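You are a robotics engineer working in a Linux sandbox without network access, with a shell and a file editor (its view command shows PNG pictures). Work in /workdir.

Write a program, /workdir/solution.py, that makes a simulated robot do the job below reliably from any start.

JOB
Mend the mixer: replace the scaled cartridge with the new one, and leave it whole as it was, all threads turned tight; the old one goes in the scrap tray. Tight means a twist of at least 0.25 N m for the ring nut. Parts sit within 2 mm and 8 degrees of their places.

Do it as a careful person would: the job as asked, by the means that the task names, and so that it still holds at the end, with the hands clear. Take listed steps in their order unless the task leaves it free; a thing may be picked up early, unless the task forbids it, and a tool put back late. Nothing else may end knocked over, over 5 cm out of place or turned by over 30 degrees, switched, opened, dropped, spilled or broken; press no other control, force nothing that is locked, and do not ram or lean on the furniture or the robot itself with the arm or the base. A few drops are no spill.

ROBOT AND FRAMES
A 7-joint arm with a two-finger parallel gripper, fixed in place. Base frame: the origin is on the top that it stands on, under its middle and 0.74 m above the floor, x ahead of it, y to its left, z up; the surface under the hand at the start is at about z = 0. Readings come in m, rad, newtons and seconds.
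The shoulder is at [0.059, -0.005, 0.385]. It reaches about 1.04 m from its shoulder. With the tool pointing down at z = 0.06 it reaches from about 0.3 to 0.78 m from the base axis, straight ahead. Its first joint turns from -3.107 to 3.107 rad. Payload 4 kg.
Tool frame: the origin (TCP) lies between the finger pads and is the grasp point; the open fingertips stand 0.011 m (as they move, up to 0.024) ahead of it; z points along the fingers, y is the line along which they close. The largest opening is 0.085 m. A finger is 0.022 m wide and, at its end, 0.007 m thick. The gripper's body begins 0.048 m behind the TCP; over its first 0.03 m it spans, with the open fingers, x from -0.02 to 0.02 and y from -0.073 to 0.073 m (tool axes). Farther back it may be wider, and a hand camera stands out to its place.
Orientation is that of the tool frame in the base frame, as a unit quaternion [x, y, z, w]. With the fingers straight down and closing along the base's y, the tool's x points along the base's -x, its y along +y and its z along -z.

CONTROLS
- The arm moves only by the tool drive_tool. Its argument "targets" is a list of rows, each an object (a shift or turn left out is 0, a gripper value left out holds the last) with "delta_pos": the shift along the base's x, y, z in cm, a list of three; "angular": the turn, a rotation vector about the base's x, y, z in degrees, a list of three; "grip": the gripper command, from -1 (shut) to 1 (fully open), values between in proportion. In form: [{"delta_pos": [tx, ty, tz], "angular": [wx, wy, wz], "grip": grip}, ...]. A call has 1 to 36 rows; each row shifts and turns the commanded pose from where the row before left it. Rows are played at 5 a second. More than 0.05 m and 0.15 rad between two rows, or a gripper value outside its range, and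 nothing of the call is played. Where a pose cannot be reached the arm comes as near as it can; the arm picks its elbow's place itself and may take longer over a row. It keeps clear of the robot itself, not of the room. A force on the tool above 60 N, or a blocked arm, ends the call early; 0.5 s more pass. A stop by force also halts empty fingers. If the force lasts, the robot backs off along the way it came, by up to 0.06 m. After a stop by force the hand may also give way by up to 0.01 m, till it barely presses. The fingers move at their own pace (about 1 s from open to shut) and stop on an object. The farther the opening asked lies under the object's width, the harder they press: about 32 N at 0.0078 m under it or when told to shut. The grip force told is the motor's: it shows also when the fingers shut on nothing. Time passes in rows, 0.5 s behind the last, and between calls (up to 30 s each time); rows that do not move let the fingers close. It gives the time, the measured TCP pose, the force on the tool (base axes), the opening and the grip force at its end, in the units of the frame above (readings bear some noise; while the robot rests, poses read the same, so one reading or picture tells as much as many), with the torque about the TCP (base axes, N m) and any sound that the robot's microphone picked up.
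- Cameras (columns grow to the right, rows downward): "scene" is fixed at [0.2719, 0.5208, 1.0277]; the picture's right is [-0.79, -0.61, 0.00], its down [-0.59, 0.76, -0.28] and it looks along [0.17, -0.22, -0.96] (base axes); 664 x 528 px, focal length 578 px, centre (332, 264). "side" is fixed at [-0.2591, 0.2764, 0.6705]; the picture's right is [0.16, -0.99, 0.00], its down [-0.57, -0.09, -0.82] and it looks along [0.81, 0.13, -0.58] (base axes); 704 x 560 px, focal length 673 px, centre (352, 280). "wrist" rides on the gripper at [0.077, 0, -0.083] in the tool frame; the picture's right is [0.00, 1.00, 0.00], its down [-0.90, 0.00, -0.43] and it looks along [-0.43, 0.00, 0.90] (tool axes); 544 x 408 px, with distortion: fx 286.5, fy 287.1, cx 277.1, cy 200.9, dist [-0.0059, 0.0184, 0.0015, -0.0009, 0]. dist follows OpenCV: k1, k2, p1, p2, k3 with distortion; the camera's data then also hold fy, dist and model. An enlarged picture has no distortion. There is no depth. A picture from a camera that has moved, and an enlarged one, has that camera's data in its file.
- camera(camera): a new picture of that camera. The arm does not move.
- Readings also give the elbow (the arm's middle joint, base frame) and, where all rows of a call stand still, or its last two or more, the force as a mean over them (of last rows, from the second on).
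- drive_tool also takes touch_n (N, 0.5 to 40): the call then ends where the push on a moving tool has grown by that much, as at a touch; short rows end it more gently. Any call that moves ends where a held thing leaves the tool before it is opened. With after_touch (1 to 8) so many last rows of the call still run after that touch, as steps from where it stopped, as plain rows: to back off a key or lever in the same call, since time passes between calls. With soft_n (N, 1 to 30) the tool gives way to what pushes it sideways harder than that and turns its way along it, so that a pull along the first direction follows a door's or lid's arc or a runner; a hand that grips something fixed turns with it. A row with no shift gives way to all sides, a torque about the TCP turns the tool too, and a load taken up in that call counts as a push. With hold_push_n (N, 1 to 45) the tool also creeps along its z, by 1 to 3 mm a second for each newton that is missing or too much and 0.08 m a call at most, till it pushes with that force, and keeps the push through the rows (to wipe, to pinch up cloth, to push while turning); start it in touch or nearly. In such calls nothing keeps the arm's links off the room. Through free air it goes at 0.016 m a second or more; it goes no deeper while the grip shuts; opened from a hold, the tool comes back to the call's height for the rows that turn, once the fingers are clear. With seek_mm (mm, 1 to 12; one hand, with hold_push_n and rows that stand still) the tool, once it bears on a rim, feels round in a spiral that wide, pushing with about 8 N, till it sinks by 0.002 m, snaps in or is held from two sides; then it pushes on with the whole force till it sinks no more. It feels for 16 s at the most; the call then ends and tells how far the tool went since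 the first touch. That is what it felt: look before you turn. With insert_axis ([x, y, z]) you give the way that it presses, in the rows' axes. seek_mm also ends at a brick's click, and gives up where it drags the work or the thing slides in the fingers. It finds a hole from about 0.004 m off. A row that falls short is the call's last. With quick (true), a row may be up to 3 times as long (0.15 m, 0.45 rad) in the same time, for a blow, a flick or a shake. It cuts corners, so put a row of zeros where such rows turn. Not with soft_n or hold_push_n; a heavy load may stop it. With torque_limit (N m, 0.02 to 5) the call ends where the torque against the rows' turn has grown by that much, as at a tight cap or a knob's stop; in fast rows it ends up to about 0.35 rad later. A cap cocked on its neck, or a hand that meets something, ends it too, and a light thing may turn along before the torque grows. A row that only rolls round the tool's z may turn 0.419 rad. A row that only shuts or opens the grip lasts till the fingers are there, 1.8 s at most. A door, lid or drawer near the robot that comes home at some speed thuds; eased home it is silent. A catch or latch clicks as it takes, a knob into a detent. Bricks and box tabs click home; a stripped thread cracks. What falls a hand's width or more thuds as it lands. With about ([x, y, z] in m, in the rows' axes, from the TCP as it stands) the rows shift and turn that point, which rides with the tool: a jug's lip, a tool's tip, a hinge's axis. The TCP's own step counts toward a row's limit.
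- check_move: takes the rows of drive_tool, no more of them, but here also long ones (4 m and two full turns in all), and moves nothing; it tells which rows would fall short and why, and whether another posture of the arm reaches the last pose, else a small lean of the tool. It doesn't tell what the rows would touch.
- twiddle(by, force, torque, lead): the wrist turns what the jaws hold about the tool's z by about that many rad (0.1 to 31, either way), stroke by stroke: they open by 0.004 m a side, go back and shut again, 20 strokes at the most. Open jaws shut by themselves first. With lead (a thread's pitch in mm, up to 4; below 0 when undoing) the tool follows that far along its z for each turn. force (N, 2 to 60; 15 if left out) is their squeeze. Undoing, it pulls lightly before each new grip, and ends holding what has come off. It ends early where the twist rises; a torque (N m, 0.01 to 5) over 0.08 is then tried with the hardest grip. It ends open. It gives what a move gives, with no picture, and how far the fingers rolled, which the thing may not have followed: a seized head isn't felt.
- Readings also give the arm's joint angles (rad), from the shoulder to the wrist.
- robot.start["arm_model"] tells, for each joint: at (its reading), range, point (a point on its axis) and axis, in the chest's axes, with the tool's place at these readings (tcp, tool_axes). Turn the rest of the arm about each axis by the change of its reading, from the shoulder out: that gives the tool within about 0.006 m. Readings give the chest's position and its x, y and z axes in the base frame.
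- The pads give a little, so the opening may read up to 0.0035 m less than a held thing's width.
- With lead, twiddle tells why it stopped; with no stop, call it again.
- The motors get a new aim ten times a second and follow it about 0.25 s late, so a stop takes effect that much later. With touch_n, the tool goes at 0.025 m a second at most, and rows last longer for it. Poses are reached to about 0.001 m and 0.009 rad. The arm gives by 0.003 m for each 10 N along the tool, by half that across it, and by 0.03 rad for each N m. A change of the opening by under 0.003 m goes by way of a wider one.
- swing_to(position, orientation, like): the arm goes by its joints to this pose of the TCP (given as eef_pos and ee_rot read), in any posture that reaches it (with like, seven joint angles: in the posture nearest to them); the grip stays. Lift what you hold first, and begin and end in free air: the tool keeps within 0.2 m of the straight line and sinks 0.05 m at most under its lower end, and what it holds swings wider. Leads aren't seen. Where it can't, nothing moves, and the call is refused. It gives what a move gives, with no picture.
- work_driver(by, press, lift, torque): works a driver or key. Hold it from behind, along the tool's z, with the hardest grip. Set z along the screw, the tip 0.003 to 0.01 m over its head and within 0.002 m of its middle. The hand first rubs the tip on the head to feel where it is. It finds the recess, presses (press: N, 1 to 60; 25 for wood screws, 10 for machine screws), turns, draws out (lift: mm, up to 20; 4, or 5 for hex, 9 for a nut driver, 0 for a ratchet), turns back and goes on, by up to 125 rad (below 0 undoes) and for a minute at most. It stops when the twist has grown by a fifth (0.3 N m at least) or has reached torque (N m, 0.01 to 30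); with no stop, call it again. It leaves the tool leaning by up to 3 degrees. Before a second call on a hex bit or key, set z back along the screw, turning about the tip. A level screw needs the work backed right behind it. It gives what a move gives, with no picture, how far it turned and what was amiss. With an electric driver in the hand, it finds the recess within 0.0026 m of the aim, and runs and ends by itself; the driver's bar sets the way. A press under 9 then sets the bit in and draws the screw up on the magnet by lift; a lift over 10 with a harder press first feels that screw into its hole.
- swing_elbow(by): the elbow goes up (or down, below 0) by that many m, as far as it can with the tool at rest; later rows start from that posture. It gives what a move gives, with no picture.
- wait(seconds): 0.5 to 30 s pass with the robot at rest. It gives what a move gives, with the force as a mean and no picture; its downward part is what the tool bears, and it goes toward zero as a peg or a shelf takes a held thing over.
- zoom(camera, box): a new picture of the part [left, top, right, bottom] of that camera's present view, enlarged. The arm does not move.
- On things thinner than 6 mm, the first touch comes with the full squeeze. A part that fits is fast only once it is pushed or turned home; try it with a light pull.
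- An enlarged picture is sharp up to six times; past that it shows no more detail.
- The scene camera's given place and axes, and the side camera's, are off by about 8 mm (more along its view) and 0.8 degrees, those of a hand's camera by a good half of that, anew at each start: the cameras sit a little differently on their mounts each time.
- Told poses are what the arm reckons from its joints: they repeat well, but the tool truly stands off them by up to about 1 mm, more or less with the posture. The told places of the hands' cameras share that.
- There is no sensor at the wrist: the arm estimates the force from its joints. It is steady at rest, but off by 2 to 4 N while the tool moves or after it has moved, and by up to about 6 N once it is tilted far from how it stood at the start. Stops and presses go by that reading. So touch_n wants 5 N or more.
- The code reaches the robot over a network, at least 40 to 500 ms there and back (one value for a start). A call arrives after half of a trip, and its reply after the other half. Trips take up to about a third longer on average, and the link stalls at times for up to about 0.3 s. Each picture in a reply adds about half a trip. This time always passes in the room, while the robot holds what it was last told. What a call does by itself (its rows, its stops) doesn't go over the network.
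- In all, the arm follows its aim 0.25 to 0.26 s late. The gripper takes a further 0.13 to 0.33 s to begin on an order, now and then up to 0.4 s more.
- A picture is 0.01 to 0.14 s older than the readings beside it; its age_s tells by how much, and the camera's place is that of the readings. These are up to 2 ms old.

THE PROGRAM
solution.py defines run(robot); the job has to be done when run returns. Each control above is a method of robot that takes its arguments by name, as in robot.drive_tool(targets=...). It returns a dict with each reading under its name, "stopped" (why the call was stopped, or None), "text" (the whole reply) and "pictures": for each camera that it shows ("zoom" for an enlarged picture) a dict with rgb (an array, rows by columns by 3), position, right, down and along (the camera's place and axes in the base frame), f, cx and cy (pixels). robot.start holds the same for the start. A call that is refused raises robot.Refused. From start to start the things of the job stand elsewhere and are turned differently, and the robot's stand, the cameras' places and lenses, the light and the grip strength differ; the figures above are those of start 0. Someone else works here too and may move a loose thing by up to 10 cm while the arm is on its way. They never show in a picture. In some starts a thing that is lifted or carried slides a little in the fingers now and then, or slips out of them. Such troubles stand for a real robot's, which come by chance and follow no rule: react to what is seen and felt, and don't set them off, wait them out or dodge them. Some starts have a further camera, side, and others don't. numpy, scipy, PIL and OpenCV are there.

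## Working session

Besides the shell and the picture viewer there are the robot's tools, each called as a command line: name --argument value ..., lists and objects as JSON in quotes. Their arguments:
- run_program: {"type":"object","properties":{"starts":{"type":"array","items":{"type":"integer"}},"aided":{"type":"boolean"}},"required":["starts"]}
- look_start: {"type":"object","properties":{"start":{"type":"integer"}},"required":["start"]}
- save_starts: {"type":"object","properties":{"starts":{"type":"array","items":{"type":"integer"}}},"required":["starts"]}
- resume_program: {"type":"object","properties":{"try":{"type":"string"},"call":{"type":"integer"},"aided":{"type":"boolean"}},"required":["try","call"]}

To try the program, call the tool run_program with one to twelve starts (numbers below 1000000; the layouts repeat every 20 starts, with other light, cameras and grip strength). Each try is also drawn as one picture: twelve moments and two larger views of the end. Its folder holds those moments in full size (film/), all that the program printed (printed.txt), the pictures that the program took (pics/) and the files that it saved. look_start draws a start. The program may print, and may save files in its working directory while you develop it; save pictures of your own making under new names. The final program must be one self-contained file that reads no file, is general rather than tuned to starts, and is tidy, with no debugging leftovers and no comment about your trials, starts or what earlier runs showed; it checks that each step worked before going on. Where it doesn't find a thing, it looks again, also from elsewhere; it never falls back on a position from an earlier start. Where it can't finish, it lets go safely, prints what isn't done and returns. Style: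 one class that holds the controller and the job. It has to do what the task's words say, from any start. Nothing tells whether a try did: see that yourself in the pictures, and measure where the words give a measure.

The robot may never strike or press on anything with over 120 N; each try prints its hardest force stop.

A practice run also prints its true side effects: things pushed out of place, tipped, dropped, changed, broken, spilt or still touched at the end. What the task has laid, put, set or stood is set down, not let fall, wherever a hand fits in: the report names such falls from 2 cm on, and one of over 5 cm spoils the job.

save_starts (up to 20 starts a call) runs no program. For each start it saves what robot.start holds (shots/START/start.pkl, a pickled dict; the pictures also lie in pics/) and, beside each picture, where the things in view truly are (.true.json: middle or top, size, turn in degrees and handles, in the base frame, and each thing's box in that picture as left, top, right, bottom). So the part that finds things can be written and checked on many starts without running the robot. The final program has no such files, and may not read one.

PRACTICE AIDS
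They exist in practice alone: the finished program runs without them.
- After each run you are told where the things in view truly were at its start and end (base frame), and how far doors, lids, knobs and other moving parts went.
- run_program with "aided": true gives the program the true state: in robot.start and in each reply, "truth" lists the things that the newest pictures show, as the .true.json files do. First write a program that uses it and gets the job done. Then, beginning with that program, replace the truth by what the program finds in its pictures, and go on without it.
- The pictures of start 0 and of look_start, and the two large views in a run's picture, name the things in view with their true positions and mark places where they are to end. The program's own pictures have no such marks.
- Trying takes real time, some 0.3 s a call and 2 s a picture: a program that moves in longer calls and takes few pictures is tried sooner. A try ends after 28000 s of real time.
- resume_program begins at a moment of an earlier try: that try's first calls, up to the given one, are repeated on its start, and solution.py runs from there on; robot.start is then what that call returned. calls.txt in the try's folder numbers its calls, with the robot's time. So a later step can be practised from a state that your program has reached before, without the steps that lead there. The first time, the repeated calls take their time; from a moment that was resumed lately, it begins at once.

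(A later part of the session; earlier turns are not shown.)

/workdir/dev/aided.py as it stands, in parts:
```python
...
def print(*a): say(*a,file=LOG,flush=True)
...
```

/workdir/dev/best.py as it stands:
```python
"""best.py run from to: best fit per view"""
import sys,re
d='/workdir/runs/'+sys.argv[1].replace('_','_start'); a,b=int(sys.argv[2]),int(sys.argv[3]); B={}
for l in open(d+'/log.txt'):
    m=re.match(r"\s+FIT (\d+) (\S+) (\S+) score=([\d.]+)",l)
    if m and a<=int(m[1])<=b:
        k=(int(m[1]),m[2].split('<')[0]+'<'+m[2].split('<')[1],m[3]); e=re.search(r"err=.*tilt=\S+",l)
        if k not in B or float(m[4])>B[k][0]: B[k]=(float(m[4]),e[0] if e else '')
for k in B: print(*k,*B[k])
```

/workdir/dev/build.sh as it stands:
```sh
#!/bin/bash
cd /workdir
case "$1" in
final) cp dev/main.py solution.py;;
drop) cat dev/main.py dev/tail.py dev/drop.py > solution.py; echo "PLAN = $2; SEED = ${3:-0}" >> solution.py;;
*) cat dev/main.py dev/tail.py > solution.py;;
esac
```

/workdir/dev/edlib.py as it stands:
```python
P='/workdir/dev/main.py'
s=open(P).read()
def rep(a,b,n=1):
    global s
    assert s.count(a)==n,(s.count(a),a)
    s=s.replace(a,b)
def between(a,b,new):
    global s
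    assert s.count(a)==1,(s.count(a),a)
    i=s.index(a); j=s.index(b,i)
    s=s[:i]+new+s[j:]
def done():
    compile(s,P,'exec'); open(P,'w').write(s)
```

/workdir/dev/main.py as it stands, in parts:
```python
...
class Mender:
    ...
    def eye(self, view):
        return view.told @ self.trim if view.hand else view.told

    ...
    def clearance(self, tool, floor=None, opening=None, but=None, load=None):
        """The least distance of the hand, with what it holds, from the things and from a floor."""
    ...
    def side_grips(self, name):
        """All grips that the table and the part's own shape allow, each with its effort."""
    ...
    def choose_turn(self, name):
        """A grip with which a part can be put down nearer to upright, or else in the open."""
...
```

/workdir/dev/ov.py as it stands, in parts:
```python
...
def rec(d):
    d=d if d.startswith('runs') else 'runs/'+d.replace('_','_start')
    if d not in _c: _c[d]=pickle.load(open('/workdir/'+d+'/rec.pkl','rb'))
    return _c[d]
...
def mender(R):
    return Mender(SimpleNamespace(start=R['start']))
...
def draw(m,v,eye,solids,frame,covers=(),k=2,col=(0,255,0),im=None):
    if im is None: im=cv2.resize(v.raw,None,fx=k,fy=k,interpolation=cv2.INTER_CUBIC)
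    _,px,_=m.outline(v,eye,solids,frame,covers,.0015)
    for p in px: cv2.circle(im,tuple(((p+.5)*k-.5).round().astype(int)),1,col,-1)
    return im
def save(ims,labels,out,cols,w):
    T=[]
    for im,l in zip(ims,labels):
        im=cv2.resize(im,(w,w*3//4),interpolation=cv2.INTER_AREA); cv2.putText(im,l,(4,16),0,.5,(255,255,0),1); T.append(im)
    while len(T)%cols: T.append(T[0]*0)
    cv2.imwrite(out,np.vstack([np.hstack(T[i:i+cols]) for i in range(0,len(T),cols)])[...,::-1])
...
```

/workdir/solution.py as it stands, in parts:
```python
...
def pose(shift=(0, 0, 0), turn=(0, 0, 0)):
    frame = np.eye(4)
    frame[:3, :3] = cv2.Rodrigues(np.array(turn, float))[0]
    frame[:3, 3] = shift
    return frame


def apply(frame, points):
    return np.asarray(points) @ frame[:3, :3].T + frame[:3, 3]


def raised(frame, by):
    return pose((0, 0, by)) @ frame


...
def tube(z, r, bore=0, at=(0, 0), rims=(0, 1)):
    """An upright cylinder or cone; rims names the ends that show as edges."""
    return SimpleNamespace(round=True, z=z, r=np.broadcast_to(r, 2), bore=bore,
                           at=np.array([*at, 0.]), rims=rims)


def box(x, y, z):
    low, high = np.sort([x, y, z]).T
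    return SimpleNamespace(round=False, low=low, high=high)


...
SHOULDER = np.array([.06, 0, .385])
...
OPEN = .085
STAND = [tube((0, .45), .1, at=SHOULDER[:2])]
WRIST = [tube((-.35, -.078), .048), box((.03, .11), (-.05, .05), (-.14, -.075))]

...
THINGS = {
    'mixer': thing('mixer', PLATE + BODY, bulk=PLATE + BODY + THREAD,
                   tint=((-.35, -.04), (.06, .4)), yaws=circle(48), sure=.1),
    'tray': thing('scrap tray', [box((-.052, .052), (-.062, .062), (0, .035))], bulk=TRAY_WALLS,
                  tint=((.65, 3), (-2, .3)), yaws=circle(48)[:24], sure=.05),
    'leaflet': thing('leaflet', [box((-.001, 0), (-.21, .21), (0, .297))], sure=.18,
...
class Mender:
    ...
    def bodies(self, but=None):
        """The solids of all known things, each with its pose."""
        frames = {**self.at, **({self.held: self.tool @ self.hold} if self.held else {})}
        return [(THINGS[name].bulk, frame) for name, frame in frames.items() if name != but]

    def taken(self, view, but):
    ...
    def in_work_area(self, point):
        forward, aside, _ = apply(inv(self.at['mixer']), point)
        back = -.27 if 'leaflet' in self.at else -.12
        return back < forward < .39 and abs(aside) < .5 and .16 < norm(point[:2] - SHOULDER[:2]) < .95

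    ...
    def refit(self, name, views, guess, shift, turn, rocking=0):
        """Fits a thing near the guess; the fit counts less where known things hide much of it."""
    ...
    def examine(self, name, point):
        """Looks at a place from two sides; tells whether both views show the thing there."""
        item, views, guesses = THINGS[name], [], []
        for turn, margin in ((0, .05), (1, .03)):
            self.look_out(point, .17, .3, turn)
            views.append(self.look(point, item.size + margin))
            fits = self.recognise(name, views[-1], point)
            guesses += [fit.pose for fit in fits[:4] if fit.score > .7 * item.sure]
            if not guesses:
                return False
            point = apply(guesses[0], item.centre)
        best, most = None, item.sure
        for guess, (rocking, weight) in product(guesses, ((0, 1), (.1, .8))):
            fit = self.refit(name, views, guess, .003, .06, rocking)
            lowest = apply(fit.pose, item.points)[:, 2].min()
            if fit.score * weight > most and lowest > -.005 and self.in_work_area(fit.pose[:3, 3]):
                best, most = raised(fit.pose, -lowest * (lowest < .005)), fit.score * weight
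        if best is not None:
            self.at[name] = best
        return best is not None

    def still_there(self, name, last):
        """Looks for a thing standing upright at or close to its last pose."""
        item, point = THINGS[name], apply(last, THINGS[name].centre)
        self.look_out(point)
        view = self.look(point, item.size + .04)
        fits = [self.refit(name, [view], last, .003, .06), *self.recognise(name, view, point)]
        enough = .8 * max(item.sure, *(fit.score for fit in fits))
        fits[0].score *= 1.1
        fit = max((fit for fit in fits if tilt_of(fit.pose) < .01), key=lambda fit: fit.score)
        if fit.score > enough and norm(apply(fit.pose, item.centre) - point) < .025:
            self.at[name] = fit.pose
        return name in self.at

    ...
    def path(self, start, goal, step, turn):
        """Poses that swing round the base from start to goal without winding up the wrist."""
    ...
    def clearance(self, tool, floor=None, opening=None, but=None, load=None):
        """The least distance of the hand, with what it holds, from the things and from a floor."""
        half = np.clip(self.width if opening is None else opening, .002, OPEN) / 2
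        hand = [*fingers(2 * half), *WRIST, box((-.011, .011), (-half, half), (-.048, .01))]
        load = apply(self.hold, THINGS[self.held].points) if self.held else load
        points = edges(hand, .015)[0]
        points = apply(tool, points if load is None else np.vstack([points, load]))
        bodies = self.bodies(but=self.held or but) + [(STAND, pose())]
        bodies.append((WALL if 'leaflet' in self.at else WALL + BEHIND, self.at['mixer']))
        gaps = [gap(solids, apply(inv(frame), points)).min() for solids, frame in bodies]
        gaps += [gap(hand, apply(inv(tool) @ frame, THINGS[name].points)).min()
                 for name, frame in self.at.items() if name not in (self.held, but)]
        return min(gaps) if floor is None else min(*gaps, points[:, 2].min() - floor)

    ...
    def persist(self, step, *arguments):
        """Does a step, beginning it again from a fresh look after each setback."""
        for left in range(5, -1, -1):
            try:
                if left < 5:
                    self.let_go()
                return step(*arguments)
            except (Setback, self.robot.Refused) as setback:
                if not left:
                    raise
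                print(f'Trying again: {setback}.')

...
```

View /workdir/pics/o.png

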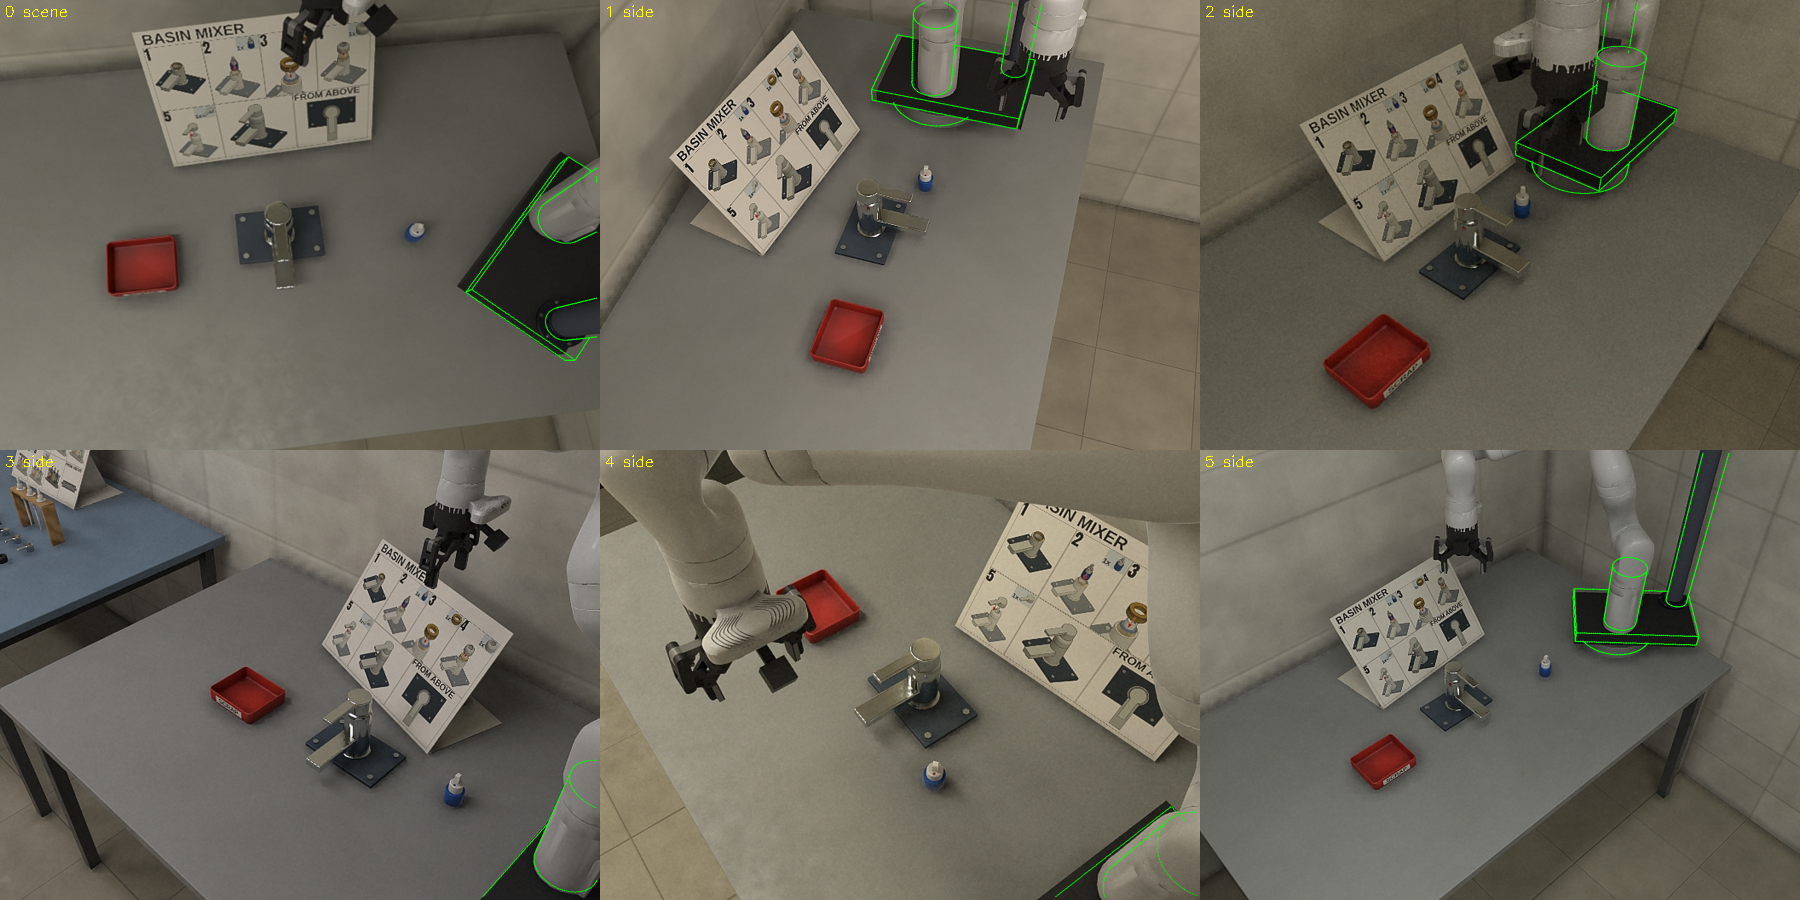

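```bash
cd /workdir && python - <<'E'
import sys; sys.path.insert(0,'/workdir/dev')
from edlib import *
rep("""STAND = [tube((0, .45), .1, at=SHOULDER[:2])]
""","""STAND = [tube((0, .06), .11), box((-.1, .125), (-.13, .22), (.06, .1)),
         tube((.1, .45), .07, at=SHOULDER[:2]), tube((.1, 1), .03, at=(-.04, .175))]
""")
rep("""        \"\"\"The solids of all known things, each with its pose.\"\"\"
        frames = {**self.at, **({self.held: self.tool @ self.hold} if self.held else {})}
        return [(THINGS[name].bulk, frame) for name, frame in frames.items() if name != but]
""","""        \"\"\"The solids of the robot's stand and of all known things, each with its pose.\"\"\"
        frames = {**self.at, **({self.held: self.tool @ self.hold} if self.held else {})}
        return [(STAND, pose()),
                *((THINGS[name].bulk, frame) for name, frame in frames.items() if name != but)]
""")
rep("self.bodies(but=self.held or but) + [(STAND, pose())]","self.bodies(but=self.held or but)")
between("""        best, most = None, item.sure
        for guess, (rocking, weight)""","""    def still_there""","""        best, most = None, 0
        for guess, (rocking, weight) in product(guesses, ((0, 1), (.1, .8))):
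            fit = self.refit(name, views, guess, .003, .06, rocking)
            lowest = apply(fit.pose, item.points)[:, 2].min()
            if fit.score * weight > most and lowest > -.005 and self.in_work_area(fit.pose[:3, 3]):
                best, most = raised(fit.pose, -lowest * (lowest < .005)), fit.score * weight
        if most and all(self.refit(name, [view], best, .001, .01).score > .9 * item.sure
                        for view in views):
            self.at[name] = best
        return name in self.at

""")
done()
E
dev/build.sh drop "dict(new=1,lever=2,dome=1,nut=1,old=1)" 1 && sed -i 's/for left in range(5, -1, -1)/for left in range(2, -1, -1)/; s/if left < 5:/if left < 2:/' solution.py
```

```text
(no output)
```

run_program --starts '[5,7,8,9,10,14]' --aided true

```text
start 5: the program ran to its end; ended at 1347 s after 548 calls; force stops 0; side effects: none; picture: runs/029_start5/film.png
truly, at the start (base frame, m): new cartridge middle [0.187, -0.21, 0.04], turned 148.0 degrees; tap lever middle [0.349, -0.429, 0.146], turned 135.0 degrees; dome cover middle [0.325, -0.452, 0.114], turned 135.0 degrees; mixer scrap top [0.545, -0.615, 0.004], turned 135.0 degrees; leaflet middle [0.127, -0.597, 0.133], turned 142.0 degrees
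truly, at the end (base frame, m): new cartridge middle [0.31, -0.288, 0.04], turned 125.0 degrees; tap lever middle [0.565, -0.286, 0.016], turned 139.0 degrees; ring nut middle [0.399, -0.108, 0.009], turned 123.0 degrees; dome cover middle [0.45, -0.221, 0.016], turned 51.0 degrees; scaled cartridge middle [0.466, -0.264, 0.017], turned 96.0 degrees; mixer scrap top [0.545, -0.615, 0.004], turned 135.0 degrees; scrap tray middle [0.545, -0.615, 0.018], turned 135.0 degrees
RECOVERED new True calls 34-42 tilt now 0
RECOVERED lever True calls 79-87 tilt now 0
Trying again: the lever slipped out.
RECOVERED lever True calls 102-231 tilt now 0
RECOVERED dome True calls 264-328 tilt now 0
RECOVERED nut True calls 395-457 tilt now 0
Trying again: the scaled cartridge slipped out.
Trying again: the scaled cartridge slipped out.
Trying again: the scaled cartridge cannot be gripped where it lies.
RECOVERED old False calls 513-548 tilt now 92

start 7: the program ran to its end; ended at 1796 s after 750 calls; force stops 0; side effects: none; picture: runs/029_start7/film.png
truly, at the start (base frame, m): new cartridge middle [0.349, 0.145, 0.04], turned -157.0 degrees; tap lever middle [0.49, -0.146, 0.146], turned 135.0 degrees; dome cover middle [0.467, -0.17, 0.114], turned 135.0 degrees; mixer scrap top [0.686, -0.332, 0.004], turned 135.0 degrees; leaflet middle [0.32, -0.301, 0.133], turned 136.0 degrees
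truly, at the end (base frame, m): new cartridge middle [0.689, -0.039, 0.04], turned 126.0 degrees; tap lever middle [0.419, 0.173, 0.016], turned 168.0 degrees; ring nut middle [0.488, 0.058, 0.009], turned 155.0 degrees; dome cover middle [0.651, 0.004, 0.016], turned -156.0 degrees; scaled cartridge middle [0.528, 0.186, 0.04], turned 39.0 degrees; mixer scrap top [0.686, -0.332, 0.004], turned 135.0 degrees
Trying again: the new cartridge slipped out.
Trying again: the new cartridge slipped out.
RECOVERED new True calls 47-128 tilt now 0
Trying again: the lever slipped out.
Trying again: the lever slipped out.
Trying again: the lever cannot be gripped where it lies.
Trying again: the lever cannot be gripped where it lies.
RECOVERED lever True calls 335-434 tilt now 0
Trying again: the lever slipped out.
RECOVERED lever True calls 448-479 tilt now 0
RECOVERED dome True calls 511-524 tilt now 0
Trying again: the ring nut slipped out.
Trying again: the ring nut slipped out.
RECOVERED nut False calls 591-643 tilt now 180
Trying again: the scaled cartridge found no footing.
RECOVERED old True calls 705-750 tilt now 0

start 8: the program ran to its end; ended at 1064 s after 499 calls; force stops 0; side effects: mixer lever was dropped, not set down; mixer nut was dropped, not set down; picture: runs/029_start8/film.png
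truly, at the start (base frame, m): new cartridge middle [0.226, 0.805, 0.04], turned 21.0 degrees; tap lever middle [0.244, 0.55, 0.146], turned 90.0 degrees; dome cover middle [0.21, 0.55, 0.114], turned 90.0 degrees; mixer scrap top [0.25, 0.28, 0.004], turned 90.0 degrees; leaflet middle [-0.042, 0.566, 0.133], turned 81.0 degrees
truly, at the end (base frame, m): new cartridge middle [0.236, 0.356, 0.04], turned 155.0 degrees; tap lever middle [0.499, 0.467, 0.016], turned 75.0 degrees; ring nut middle [0.435, 0.361, 0.009], turned 40.0 degrees; dome cover middle [0.378, 0.629, 0.016], turned 87.0 degrees; scaled cartridge middle [0.518, 0.264, 0.04], turned 132.0 degrees; mixer scrap top [0.25, 0.275, 0.004], turned 92.0 degrees; scrap tray middle [0.25, 0.275, 0.018], turned 92.0 degrees
Trying again: the new cartridge is not to be seen.
Trying again: the new cartridge is not to be seen.
RECOVERED new False calls 37-113 tilt now 16
Trying again: the lever is no longer where it was.
RECOVERED lever True calls 163-175 tilt now 0
RECOVERED lever True calls 191-259 tilt now 0
RECOVERED dome True calls 293-304 tilt now 0
RECOVERED nut True calls 370-435 tilt now 0
RECOVERED old True calls 465-498 tilt now 0

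start 9: the program ran to its end; ended at 1021 s after 521 calls; force stops 0; side effects: mixer old cartridge was dropped, not set down; mixer nut was dropped, not set down; mixer lever was dropped, not set down; picture: runs/029_start9/film.png
truly, at the start (base frame, m): new cartridge middle [0.377, 0.124, 0.04], turned -89.0 degrees; tap lever middle [0.55, 0.093, 0.146], turned 180.0 degrees; dome cover middle [0.55, 0.06, 0.114], turned 180.0 degrees; mixer scrap top [0.82, 0.1, 0.004], turned 180.0 degrees
truly, at the end (base frame, m): new cartridge middle [0.557, 0.34, 0.04], turned 128.0 degrees; tap lever middle [0.319, 0.178, 0.016], turned -93.0 degrees; ring nut middle [0.309, 0.336, 0.009], turned -41.0 degrees; dome cover middle [0.426, 0.336, 0.016], turned -26.0 degrees; scaled cartridge middle [0.255, 0.149, 0.017], turned -114.0 degrees; mixer scrap top [0.818, 0.082, 0.004], turned -172.0 degrees; leaflet middle [0.508, -0.147, 0.133], turned 177.0 degrees
RECOVERED new True calls 36-97 tilt now 0
RECOVERED lever True calls 134-211 tilt now 0
RECOVERED lever True calls 226-234 tilt now 0
RECOVERED dome True calls 267-331 tilt now 0
RECOVERED nut True calls 399-462 tilt now 0
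Trying again: the scaled cartridge cannot be gripped where it lies.
Trying again: the scaled cartridge cannot be gripped where it lies.
RECOVERED old False calls 493-518 tilt now 91

start 10: the program ran to its end; ended at 770 s after 424 calls; force stops 0; side effects: mixer nut was dropped, not set down; mixer lever was dropped, not set down; picture: runs/029_start10/film.png
truly, at the start (base frame, m): new cartridge middle [0.334, 0.049, 0.04], turned -20.0 degrees; tap lever middle [0.5, -0.057, 0.146], turned 180.0 degrees; dome cover middle [0.5, -0.09, 0.114], turned 180.0 degrees; mixer scrap top [0.77, -0.05, 0.004], turned 180.0 degrees
truly, at the end (base frame, m): new cartridge middle [0.693, 0.116, 0.04], turned -50.0 degrees; tap lever middle [0.603, 0.245, 0.016], turned 151.0 degrees; ring nut middle [0.455, 0.13, 0.009], turned 73.0 degrees; dome cover middle [0.267, 0.048, 0.016], turned -174.0 degrees; scaled cartridge middle [0.381, 0.204, 0.04], turned -147.0 degrees; mixer scrap top [0.77, -0.05, 0.004], turned 180.0 degrees
RECOVERED new True calls 34-66 tilt now 0
RECOVERED lever True calls 102-109 tilt now 0
RECOVERED lever True calls 123-165 tilt now 0
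RECOVERED dome True calls 197-204 tilt now 0
RECOVERED nut True calls 271-342 tilt now 0
Trying again: the scaled cartridge slipped out.
RECOVERED old True calls 372-422 tilt now 0

start 14: the program ran to its end; ended at 1073 s after 615 calls; force stops 0; side effects: mixer old cartridge was dropped, not set down; picture: runs/029_start14/film.png
truly, at the start (base frame, m): new cartridge middle [0.222, 0.178, 0.04], turned -50.0 degrees; tap lever middle [0.358, 0.349, 0.146], turned -135.0 degrees; dome cover middle [0.382, 0.325, 0.114], turned -135.0 degrees; mixer scrap top [0.545, 0.544, 0.004], turned -135.0 degrees
truly, at the end (base frame, m): new cartridge middle [0.247, 0.543, 0.04], turned -106.0 degrees; tap lever middle [0.15, 0.319, 0.016], turned 175.0 degrees; ring nut middle [0.299, 0.444, 0.009], turned -78.0 degrees; dome cover middle [0.482, 0.321, 0.02], turned -177.0 degrees; scaled cartridge middle [0.291, 0.381, 0.017], turned -33.0 degrees; mixer scrap top [0.545, 0.544, 0.004], turned -135.0 degrees; scrap tray middle [0.545, 0.544, 0.018], turned -135.0 degrees; leaflet middle [0.496, 0.146, 0.133], turned -128.0 degrees
RECOVERED new True calls 35-96 tilt now 0
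RECOVERED lever True calls 131-139 tilt now 0
RECOVERED lever True calls 155-162 tilt now 0
Trying again: the dome cover is not to be seen.
Trying again: the dome cover is not to be seen.
RECOVERED dome False calls 196-377 tilt now 161
RECOVERED nut True calls 442-450 tilt now 0
Trying again: the scaled cartridge cannot be gripped where it lies.
Trying again: the scaled cartridge is not to be seen.
RECOVERED old False calls 481-615 tilt now 90
```

```bash
cd /workdir; for s in 5 7 10; do echo == $s; grep -B3 -E 'SETBACK.*(slipped|footing)' runs/029_start$s/log.txt | grep -v -E 'FIT|LOOK|^--' | sed -E 's/ t=[0-9.]+//; s/ Tz=\S+//; s/ q=\[[^]]*\]//; s/<(cycle|set_up|<module>|logged)//g; s/\(the readings.*//' | cut -c1-210; done; grep -h TURN runs/029_start7/log.txt
```

```text
== 5
121 swing<hop<lower p=[ 0.4972 -0.3509  0.2187] psi=9.9 lean=-26.1 F=[-0.6, 2.2, -3.1] w=0.0468  
122 swing<hop<lower p=[ 0.5116 -0.3565  0.2288] psi=-34.5 lean=7.2 F=[0.7, 1.8, -2.8] w=0.0468  
123 swing<hop<lower p=[ 0.5289 -0.339   0.2278] psi=-62.1 lean=32.3 F=[0.8, 0.8, -1.7] w=0.0 the held thing left the tool; the commanded pose is now the measured one ['heard: thud', 'stopped: the held thing lef
SETBACK the lever slipped out
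484 set_fingers<take_hold<grasp p=[ 0.5213 -0.4368  0.0817] psi=-45.0 lean=0.2 F=[0.5, 1.8, 1.3] w=0.0088  
485 pick<drop p=[ 0.5213 -0.4371  0.1162] psi=-45.0 lean=0.0 F=[-0.7, 1.2, -0.5] w=0.0 stopped in row 8: the held thing left the tool; the commanded pose is now the measured one 
SETBACK the scaled cartridge slipped out
528 set_fingers<take_hold<grasp p=[ 0.3639 -0.289   0.0344] psi=36.2 lean=0.0 F=[-1.4, 2.5, 1.2] w=0.0343  
529 set_up p=[ 0.3633 -0.289   0.0687] psi=36.2 lean=0.0 F=[-2.3, 1.5, -0.3] w=0.0343  
530 hop<lower p=[ 0.3629 -0.2879  0.1449] psi=36.2 lean=0.0 F=[-1.6, 2.1, -0.4] w=0.0088  
SETBACK the scaled cartridge slipped out
== 7
62 set_up p=[ 0.4954 -0.002   0.0641] psi=123.2 lean=-0.2 F=[0.5, -0.6, 0.9] w=0.0345  
63 hop<lower p=[ 0.4954 -0.0013  0.1303] psi=123.2 lean=0.1 F=[0.5, -0.1, -0.3] w=0.0345  
64 hop<lower p=[0.4816 0.0954 0.1302] psi=-74.8 lean=-0.3 F=[2.1, -1.0, -0.7] w=0.0045  ['heard: thud']
SETBACK the new cartridge slipped out
88 hop<lower p=[0.5441 0.2524 0.1448] psi=-42.5 lean=60.5 F=[-0.4, -1.7, 0.3] w=0.0345  
89 swing<hop<lower p=[0.5268 0.1365 0.1407] psi=-28.8 lean=26.9 F=[-0.2, -2.4, 1.0] w=0.0345  
90 swing<hop<lower p=[0.4903 0.0682 0.1379] psi=20.0 lean=-14.6 F=[-0.7, -3.7, 1.1] w=0.0 the held thing left the tool; the commanded pose is now the measured one ['heard: thud', 'stopped: the held thing left t
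SETBACK the new cartridge slipped out
159 pick<drop p=[0.4634 0.0419 0.0587] psi=16.6 lean=-0.5 F=[0.1, -1.1, -0.4] w=0.0467  
160 hop<drop p=[0.4632 0.0426 0.1309] psi=16.6 lean=-0.2 F=[0.3, -0.3, -1.0] w=0.0467  
161 hop<drop p=[ 0.6771 -0.1358  0.1591] psi=-49.6 lean=11.2 F=[-0.3, -2.2, 1.6] w=0.0 stopped in row 13: the held thing left the tool; the commanded pose is now the measured one ['heard: thud']
SETBACK the lever slipped out
238 set_fingers<take_hold<grasp p=[0.6191 0.0814 0.0243] psi=45.3 lean=0.0 F=[0.1, -1.2, 0.4] w=0.0467  
239 pick<drop p=[0.6194 0.0814 0.0593] psi=45.3 lean=0.0 F=[-0.5, -1.4, 0.8] w=0.0467  
240 hop<drop p=[0.6191 0.0819 0.1303] psi=45.4 lean=0.3 F=[0.4, -0.7, -1.5] w=0.0 stopped in row 2: the held thing left the tool; the commanded pose is now the measured one 
SETBACK the lever slipped out
467 swing<hop<lower p=[0.5518 0.0571 0.1624] psi=47.2 lean=19.5 F=[-0.8, -0.7, 0.1] w=0.0467  
468 swing<hop<lower p=[0.5326 0.1105 0.2346] psi=46.0 lean=50.2 F=[-1.2, -1.4, 0.0] w=0.0467  
469 hop<lower p=[0.5327 0.1104 0.1209] psi=46.0 lean=50.0 F=[-1.5, -0.5, 1.0] w=0.0 stopped in row 3: the held thing left the tool; the commanded pose is now the measured one ['heard: thud']
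SETBACK the lever slipped out
613 set_fingers<take_hold<grasp p=[ 0.719  -0.1691  0.0255] psi=-30.2 lean=49.6 F=[0.1, -1.9, 2.5] w=0.0467  
614 set_up p=[ 0.6934 -0.1547  0.0499] psi=-30.2 lean=49.5 F=[0.9, -3.3, 3.4] w=0.0 stopped in row 9: the held thing left the tool; the commanded pose is now the measured one 
SETBACK the ring nut slipped out
639 swing<hop<lower p=[ 0.6929 -0.0453  0.1929] psi=43.0 lean=22.8 F=[0.5, -0.8, 0.5] w=0.0465  
640 swing<hop<lower p=[0.6553 0.0527 0.1905] psi=151.6 lean=-21.9 F=[-0.2, -1.9, 0.2] w=0.0465  
641 swing<hop<lower p=[0.5698 0.1142 0.1747] psi=-134.5 lean=-40.1 F=[-0.1, 2.1, 0.6] w=0.0 the held thing left the tool; the commanded pose is now the measured one ['heard: thud', 'stopped: the held thing left
SETBACK the ring nut slipped out
660 lower<take_off p=[0.4825 0.0248 0.0995] psi=15.4 lean=-0.1 F=[-0.1, -0.6, 1.5] w=0.0088 stopped in row 3: the force on the tool changed by as much as was asked; the commanded pose now lies on the ro 
661 lower<take_off p=[0.4825 0.0248 0.0995] psi=15.4 lean=-0.1 F=[0.7, -0.7, 1.0] w=0.0088 stopped in row 3: the force on the tool changed by as much as was asked; the commanded pose now lies on the ro 
662 lower<take_off p=[0.4825 0.0246 0.0995] psi=15.4 lean=-0.1 F=[0.9, -0.7, 0.6] w=0.0088 stopped in row 3: the force on the tool changed by as much as was asked; the commanded pose now lies on the ro 
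SETBACK the scaled cartridge found no footing
== 10
386 set_fingers<take_hold<grasp p=[ 0.2235 -0.073   0.0277] psi=-19.8 lean=-17.5 F=[0.3, 0.5, 1.4] w=0.0348  
387 set_up p=[ 0.2335 -0.076   0.0622] psi=-19.8 lean=-17.5 F=[-0.6, 1.4, -1.3] w=0.0348  
388 hop<lower p=[ 0.2332 -0.0761  0.1302] psi=-19.8 lean=-17.3 F=[0.1, 0.3, -1.7] w=0.0128  
SETBACK the scaled cartridge slipped out
TURN new 90->90 w=0.0352 lean=-0 effort=13.7 clear=0.0253
TURN new 90->0 w=0.0352 lean=60 effort=4.5 clear=0.1673
TURN new 90->0 w=0.0352 lean=-20 effort=5.2 clear=0.0018
TURN lever 90->90 w=0.031 lean=2 effort=13.1 clear=0.0424
TURN lever 90->30 w=0.047 lean=-0 effort=8.5 clear=0.0685
TURN lever 180->90 w=0.047 lean=50 effort=17.2 clear=0.0171
TURN lever 90->30 w=0.047 lean=0 effort=8.6 clear=0.0469
TURN lever 177->90 w=0.047 lean=-30 effort=18.0 clear=0.0083
TURN lever 90->30 w=0.047 lean=-0 effort=8.5 clear=0.0976
TURN lever 180->90 w=0.047 lean=-40 effort=17.1 clear=0.1001
TURN nut 180->90 w=0.0465 lean=50 effort=17.7 clear=0.0141
TURN nut 180->90 w=0.0465 lean=50 effort=17.7 clear=0.0128
TURN old 90->0 w=0.0352 lean=50 effort=4.6 clear=0.0131
```

```bash
cd /workdir && cat dev/t_hem.py; for s in 5 9 14 7; do grep -n -B2 'cannot be gripped' runs/029_start$s/log.txt | grep -E 'FIT|EXAM' | cut -c1-200; done
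```

```text
import sys,time,collections; sys.path.insert(0,'/workdir/dev')
from ov import *
np.set_printoptions(precision=3,suppress=True,linewidth=200)
R=rec('017_20'); m=mender(R); m.trim=trim_of(R)
M=m.at['mixer']=[f for f in R['fits'] if 'triangulate' in f['who']][-1]['pose']
m.at['tray']=M@pose((.04,-.27,0)); m.at['leaflet']=M@pose((-.15,0,0),(0,-.47,0))
m.overviews=[view(R,1,m)]
rng=np.random.default_rng(int(sys.argv[1])); n=0
while n<int(sys.argv[2]):
    name=rng.choice(['lever','nut','dome','new']); item=THINGS[name]; k=rng.choice(len(item.rests[:4])) if rng.random()<.5 else 0
    if name=='new': k=1
    r=rng.uniform(.05,.22); a=rng.uniform(0,6.28); T=M@pose((r*np.cos(a),r*np.sin(a),0),(0,0,rng.uniform(0,6.28)))@item.rests[k]
    P=apply(T,item.points)
    if min(gap(s,apply(inv(f),P)).min() for s,f in m.bodies(name))<0 or apply(inv(M),P)[:,0].min()<-.15: continue
    n+=1; m.at[name]=T; t=time.process_time(); c=apply(inv(M)@T,item.centre)[:2]
    try:
        g=m.choose_grip(name,m.homes(name)); kind='std'
        if not g: g=m.choose_turn(name); kind='turn'
        tool=T@g.pose; h=m.hindrance(name,g.pose,g.width+.018)
        if h>=10 or time.process_time()-t>8: print(name,'tilt %.0f'%np.degrees(tilt_of(T)),c,kind,'->%.0f'%np.degrees(tilt_of(g.rest)),'clear %.4f'%m.clearance(tool,opening=g.width+.018,but=name),'hind %.1f'%h,'cpu %.1f'%(time.process_time()-t))
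    except Setback as e: print(name,'tilt %.0f'%np.degrees(tilt_of(T)),c,'NONE','cpu %.1f'%(time.process_time()-t))
    del m.at[name]
1583-   FIT 539 examine<examine<search ['old'] score=0.137 at=[ 0.426  -0.267   0.0176] d=[0. 0. 0.] [0. 0. 0.] err=[-1.   0.   0.6] yaw=88 tilt=90.0/92 cpu=0.09
1584-EXAMINE old [ 0.4323 -0.2811  0.02  ] True true [0.466, -0.264, 0.017] 92
1635-   FIT 548 examine<examine<search ['old'] score=0.135 at=[ 0.4264 -0.2672  0.0176] d=[0. 0. 0.] [0. 0. 0.] err=[-0.6  0.   0.6] yaw=88 tilt=90.0/92 cpu=0.08
1636-EXAMINE old [ 0.4325 -0.2815  0.02  ] True true [0.466, -0.264, 0.017] 92
1364-   FIT 500 examine<examine<search ['old'] score=0.125 at=[0.2897 0.1304 0.0176] d=[ 0.  0. -0.] [0. 0. 0.] err=[0.3 0.  0.6] yaw=85 tilt=90.0/91 cpu=0.08
1365-EXAMINE old [0.2809 0.1307 0.02  ] True true [0.255, 0.149, 0.017] 91
1412-   FIT 509 examine<examine<search ['old'] score=0.126 at=[0.2899 0.1305 0.0176] d=[ 0.  0. -0.] [ 0. -0. -0.] err=[ 0.4 -0.   0.6] yaw=85 tilt=90.0/91 cpu=0.08
1413-EXAMINE old [0.2777 0.1311 0.02  ] True true [0.255, 0.149, 0.017] 91
1460-   FIT 518 examine<examine<search ['old'] score=0.134 at=[0.29   0.1307 0.0176] d=[0. 0. 0.] [0. 0. 0.] err=[0.5 0.3 0.6] yaw=85 tilt=90.0/91 cpu=0.08
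1461-EXAMINE old [0.2805 0.1305 0.02  ] True true [0.255, 0.149, 0.017] 91
1424-   FIT 498 examine<examine<search ['old'] score=0.153 at=[0.2703 0.3476 0.0176] d=[0. 0. 0.] [ 0.  0. -0.] err=[ 0.2 -0.3  0.6] yaw=-90 tilt=90.0/90 cpu=0.07
1425-EXAMINE old [0.2537 0.5114 0.02  ] True true [0.291, 0.381, 0.017] 90
1866-   FIT 615 examine<examine<search ['old'] score=0.160 at=[0.2701 0.3476 0.0176] d=[-0.  0. -0.] [ 0. -0. -0.] err=[ 0.1 -0.3  0.6] yaw=-90 tilt=90.0/90 cpu=0.06
1867-EXAMINE old [0.2194 0.509  0.02  ] True true [0.291, 0.381, 0.017] 90
1211-   FIT 342 examine<examine<search ['lever'] score=0.156 at=[ 0.5263 -0.2193  0.0423] d=[-0.  0.  0.] [ 0.  0. -0.] err=[-35.6 -11.9  -2. ] yaw=-112 tilt=176.6/176 cpu=0.05
1212-EXAMINE lever [ 0.5007 -0.2101  0.02  ] True true [0.536, -0.187, 0.029] 176
1291-   FIT 353 examine<examine<search ['lever'] score=0.201 at=[ 0.5261 -0.2196  0.0418] d=[-0.  0. -0.] [ 0. -0. -0.] err=[-36.2 -12.8  -2.7] yaw=-111 tilt=177.1/176 cpu=0.04
1292-EXAMINE lever [ 0.5186 -0.1922  0.02  ] True true [0.536, -0.187, 0.029] 176
```

```bash
cd /workdir && cat > dev/t_why.py <<'E'
"""t_why.py run:view ... replay the grip planner in the state of that examine"""
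import sys,time,collections; sys.path.insert(0,'/workdir/dev')
from ov import *
np.set_printoptions(precision=3,suppress=True,linewidth=200)
def state(a):
    d,n=a.split(':'); n=int(n); R=rec(d); m=mender(R)
    f=[f for f in R['fits'] if f['views']==[n]][-1]; name=f['name'][0]
    m.trim=inv(view(R,n,m).told)@f['eyes'][0]
    for s,fr in f['covers']:
        for k,i in THINGS.items():
            if len(i.bulk)==len(s) and str(vars(i.bulk[0]))[:60]==str(vars(s[0]))[:60] and k!=name and k not in m.at: m.at[k]=fr; break
    m.at[name]=f['pose']; m.overviews=[view(R,1,m)]
    m.mounted={k for k,fr in m.at.items() if fr[2,3]>.07}
    return R,m,name,f,n
if __name__=='__main__':
  ims=[];L=[]
  for a in sys.argv[1:]:
    R,m,name,f,n=state(a); print(a,name,{k:v[:3,3] for k,v in m.at.items()})
    G=list(m.side_grips(name)); out=[]
    for e,g,w,*_ in G:
        T=m.at[name]@g; out.append((m.clearance(T,None,w,name),m.clearance(T,None,w+.018,name),w,np.degrees(np.arctan2(T[2,0],-T[2,2])),e))
    print(len(G),'grips; best',np.array(sorted(out,reverse=True)[:3]))
    try: g=m.choose_turn(name); print('chosen',g.width,g.effort)
    except Setback as e: print(e)
    v=view(R,n,m); ims.append(draw(m,v,m.eye(v),f['solids'],f['pose'],f['covers'])); L.append(a)
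  save(ims,L,'/workdir/pics/o.png',4,440)
E
OMP_NUM_THREADS=1 python dev/t_why.py 029_5:548 029_9:518 029_14:615 029_7:353
```

```text
029_5:548 old {'mixer': array([ 0.326, -0.453,  0.   ]), 'tray': array([ 0.546, -0.615,  0.   ]), 'new': array([ 0.311, -0.288,  0.   ]), 'lever': array([ 0.544, -0.312,  0.   ]), 'dome': array([ 0.45 , -0.225,  0.   ]), 'nut': array([ 0.399, -0.108,  0.   ]), 'leaflet': array([ 0.183, -0.528,  0.   ]), 'old': array([ 0.426, -0.267,  0.018])}
131 grips; best [[ -0.005  -0.004   0.035 -20.      2.578]
 [ -0.005  -0.004   0.035  30.      3.159]
 [ -0.006  -0.004   0.035 -10.      2.061]]
the scaled cartridge cannot be gripped where it lies
029_9:518 old {'mixer': array([0.55, 0.06, 0.  ]), 'tray': array([0.82 , 0.097, 0.   ]), 'new': array([0.557, 0.34 , 0.   ]), 'lever': array([0.354, 0.18 , 0.   ]), 'dome': array([0.426, 0.336, 0.   ]), 'nut': array([0.309, 0.336, 0.   ]), 'leaflet': array([ 0.513, -0.053,  0.   ]), 'old': array([0.29 , 0.131, 0.018])}
64 grips; best [[ -0.003  -0.004   0.035 -30.      3.12 ]
 [ -0.004  -0.006   0.035 -40.      3.633]
 [ -0.004  -0.006   0.035  20.      2.856]]
the scaled cartridge cannot be gripped where it lies
029_14:615 old {'mixer': array([0.382, 0.325, 0.   ]), 'tray': array([0.547, 0.543, 0.   ]), 'new': array([0.247, 0.544, 0.   ]), 'lever': array([0.147, 0.286, 0.   ]), 'nut': array([0.299, 0.444, 0.   ]), 'leaflet': array([0.422, 0.205, 0.   ]), 'old': array([0.27 , 0.348, 0.018])}
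72 grips; best [[ 0.01   0.008  0.035 10.     2.024]
 [ 0.009  0.007  0.035 20.     2.067]
 [ 0.009  0.009  0.035 30.     3.672]]
the scaled cartridge cannot be gripped where it lies
029_7:353 lever {'mixer': array([ 0.466, -0.17 ,  0.   ]), 'dome': array([ 0.466, -0.17 ,  0.098]), 'nut': array([ 0.466, -0.17 ,  0.099]), 'old': array([ 0.466, -0.17 ,  0.075]), 'tray': array([ 0.686, -0.333,  0.   ]), 'new': array([ 0.687, -0.038,  0.   ]), 'leaflet': array([ 0.384, -0.234,  0.   ]), 'lever': array([ 0.526, -0.22 ,  0.042])}
216 grips; best [[  0.009   0.008   0.047  -0.038   1.851]
 [  0.009   0.01    0.047 -10.038   2.247]
 [  0.009   0.01    0.047 -10.038   2.007]]
the lever cannot be gripped where it lies
```

View /workdir/pics/o.png

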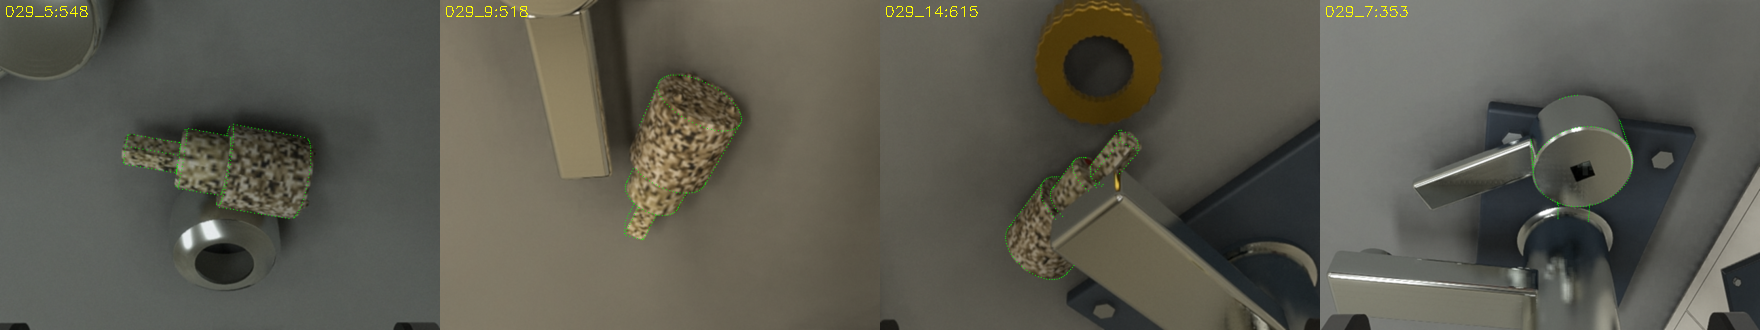

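```bash
cd /workdir && grep -E 'EXAMINE (dome|old)' runs/029_start14/log.txt | awk '{print $2,$3,$4,$5,$6,$7,$8}' | head -40 | column -c 200; grep -E 'EXAMINE new' runs/029_start8/log.txt| cut -c1-120; python dev/best.py 029_8 37 62 | cut -c1-200; python dev/best.py 029_14 196 225 | cut -c1-200
```

```text
EXAMINE new [0.2278 0.3739 0.02  ] False true [0.236, 0.356, 0.04] 16
EXAMINE new [0.2259 0.3744 0.02  ] False true [0.236, 0.356, 0.04] 16
EXAMINE new [0.2267 0.375  0.02  ] False true [0.236, 0.356, 0.04] 16
39 sight_leaflet<search ['leaflet'] 0.407 
42 recognise<examine ['new'] 0.118 err=[ 11.  -23.2 -22.4] yaw=-34 tilt=90.0/16
44 recognise<examine ['new'] 0.065 err=[ 41.1 -77.4 -22.4] yaw=-64 tilt=90.0/16
42 examine<examine ['new'] 0.127 err=[ 11.5 -23.8 -22.4] yaw=-34 tilt=90.0/16
198 sight_leaflet<search ['leaflet'] 0.286 
202 recognise<examine ['dome'] 0.111 err=[ -3.8 -12.5   6.1] yaw=94 tilt=90.0/161
204 recognise<examine ['dome'] 0.078 err=[  9.7 -11.8   6.1] yaw=123 tilt=90.0/161
202 examine<examine ['dome'] 0.111 err=[ -4.2 -12.2   6.1] yaw=94 tilt=90.0/161
207 recognise<examine ['dome'] 0.047 err=[ 15.9 180.3   6.1] yaw=-142 tilt=90.0/161
211 recognise<examine ['dome'] 0.046 err=[ 12.3 185.6   6.1] yaw=-139 tilt=90.0/161
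213 recognise<examine ['dome'] 0.04 err=[-248.7  222.9    6.1] yaw=-177 tilt=90.0/161
218 recognise<examine ['dome'] 0.074 err=[ 17.9 189.    6.1] yaw=42 tilt=90.0/161
220 recognise<examine ['dome'] 0.043 err=[ 34.1 205.6   6.1] yaw=136 tilt=90.0/161
224 recognise<examine ['dome'] 0.039 err=[-209.    69.7   -4. ] yaw=-93 tilt=0.0/161bash: column: command not found
```

```bash
cd /workdir && OMP_NUM_THREADS=1 python dev/ov.py pics/o.png 4 440 029_8:40:- 029_8:42 029_8:44 029_14:199:- 029_14:202 029_14:204 029_7:342 029_7:340; python dev/best.py 029_14 500 612 | cut -c1-120 | head -40
```

```text
502 sight_leaflet<search ['leaflet'] 0.285 
505 recognise<examine ['old'] 0.135 err=[-0.4  0.8  0.6] yaw=-89 tilt=90.0/90
507 recognise<examine ['old'] 0.066 err=[31.6 23.3  0.6] yaw=-37 tilt=90.0/90
505 examine<examine ['old'] 0.141 err=[-0.4  0.6  0.3] yaw=-89 tilt=89.8/90
507 examine<examine ['old'] 0.131 err=[-0.1  0.5  0.6] yaw=-89 tilt=90.0/90
509 recognise<examine ['old'] 0.045 err=[-91.4 -99.2   0.6] yaw=68 tilt=90.0/90
513 recognise<examine ['old'] 0.107 err=[175.7 -84.2   0.6] yaw=86 tilt=90.0/90
515 recognise<examine ['old'] 0.089 err=[180.4 -47.6   0.6] yaw=112 tilt=90.0/90
513 examine<examine ['old'] 0.1 err=[175.8 -84.6   0.6] yaw=84 tilt=90.0/90
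517 recognise<examine ['old'] 0.099 err=[ -6.9 -10.7   0.6] yaw=51 tilt=90.0/90
519 recognise<examine ['old'] 0.062 err=[28.9 30.8  0.6] yaw=-35 tilt=90.0/90
517 examine<examine ['old'] 0.102 err=[ -6.6 -18.1   0.6] yaw=54 tilt=90.0/90
523 recognise<examine ['old'] 0.045 err=[-117.6 -134.1    0.6] yaw=-36 tilt=90.0/90
525 recognise<examine ['old'] 0.085 err=[ 58.2 -77.9   0.6] yaw=162 tilt=90.0/90
529 recognise<examine ['old'] 0.072 err=[35.3 24.4 22.1] yaw=-87 tilt=0.0/90
531 recognise<examine ['old'] 0.065 err=[277.6 117.9   0.6] yaw=171 tilt=90.0/90
535 recognise<examine ['old'] 0.078 err=[ 99.5 -92.7   0.6] yaw=-16 tilt=90.0/90
539 recognise<examine ['old'] 0.083 err=[177.4 -82.8   0.6] yaw=97 tilt=90.0/90
541 recognise<examine ['old'] 0.047 err=[-10.2 140.1   0.6] yaw=-0 tilt=90.0/90
548 recognise<examine ['old'] 0.041 err=[242.4  86.6  22.1] yaw=-102 tilt=0.0/90
550 recognise<examine ['old'] 0.059 err=[224.6 110.3   0.6] yaw=79 tilt=90.0/90
557 recognise<examine ['old'] 0.038 err=[219.  149.7   0.6] yaw=-103 tilt=90.0/90
562 sight_leaflet<search ['leaflet'] 0.287 
565 recognise<examine ['old'] 0.141 err=[0.  1.1 0.6] yaw=-89 tilt=90.0/90
567 recognise<examine ['old'] 0.063 err=[32.  23.3  0.6] yaw=-35 tilt=90.0/90
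565 examine<examine ['old'] 0.142 err=[-0.   1.   0.6] yaw=-89 tilt=90.0/90
567 examine<examine ['old'] 0.128 err=[0.  0.6 0.6] yaw=-89 tilt=90.0/90
569 recognise<examine ['old'] 0.04 err=[-115.3 -127.4    0.6] yaw=-35 tilt=90.0/90
573 recognise<examine ['old'] 0.104 err=[176.2 -84.5   0.6] yaw=102 tilt=90.0/90
575 recognise<examine ['old'] 0.07 err=[179.  -79.2   0.6] yaw=-105 tilt=90.0/90
573 examine<examine ['old'] 0.103 err=[176.  -84.3   0.6] yaw=101 tilt=90.0/90
577 recognise<examine ['old'] 0.101 err=[ -6.9 -12.5   0.6] yaw=53 tilt=90.0/90
579 recognise<examine ['old'] 0.056 err=[28.6 30.7  0.6] yaw=-35 tilt=90.0/90
577 examine<examine ['old'] 0.103 err=[-6.3 -5.1  0.3] yaw=9 tilt=93.1/90
583 recognise<examine ['old'] 0.077 err=[ 55.3 -75.2   0.6] yaw=162 tilt=90.0/90
585 recognise<examine ['old'] 0.044 err=[-114.9 -132.5    0.6] yaw=-35 tilt=90.0/90
590 recognise<examine ['old'] 0.068 err=[35.  24.6 22.1] yaw=-87 tilt=0.0/90
593 recognise<examine ['old'] 0.049 err=[279.5  98.3   0.6] yaw=-17 tilt=90.0/90
597 recognise<examine ['old'] 0.067 err=[ 99.  -92.7   0.6] yaw=-13 tilt=90.0/90
599 recognise<examine ['old'] 0.043 err=[-155.1  -99.5    0.6] yaw=-7 tilt=90.0/90
```

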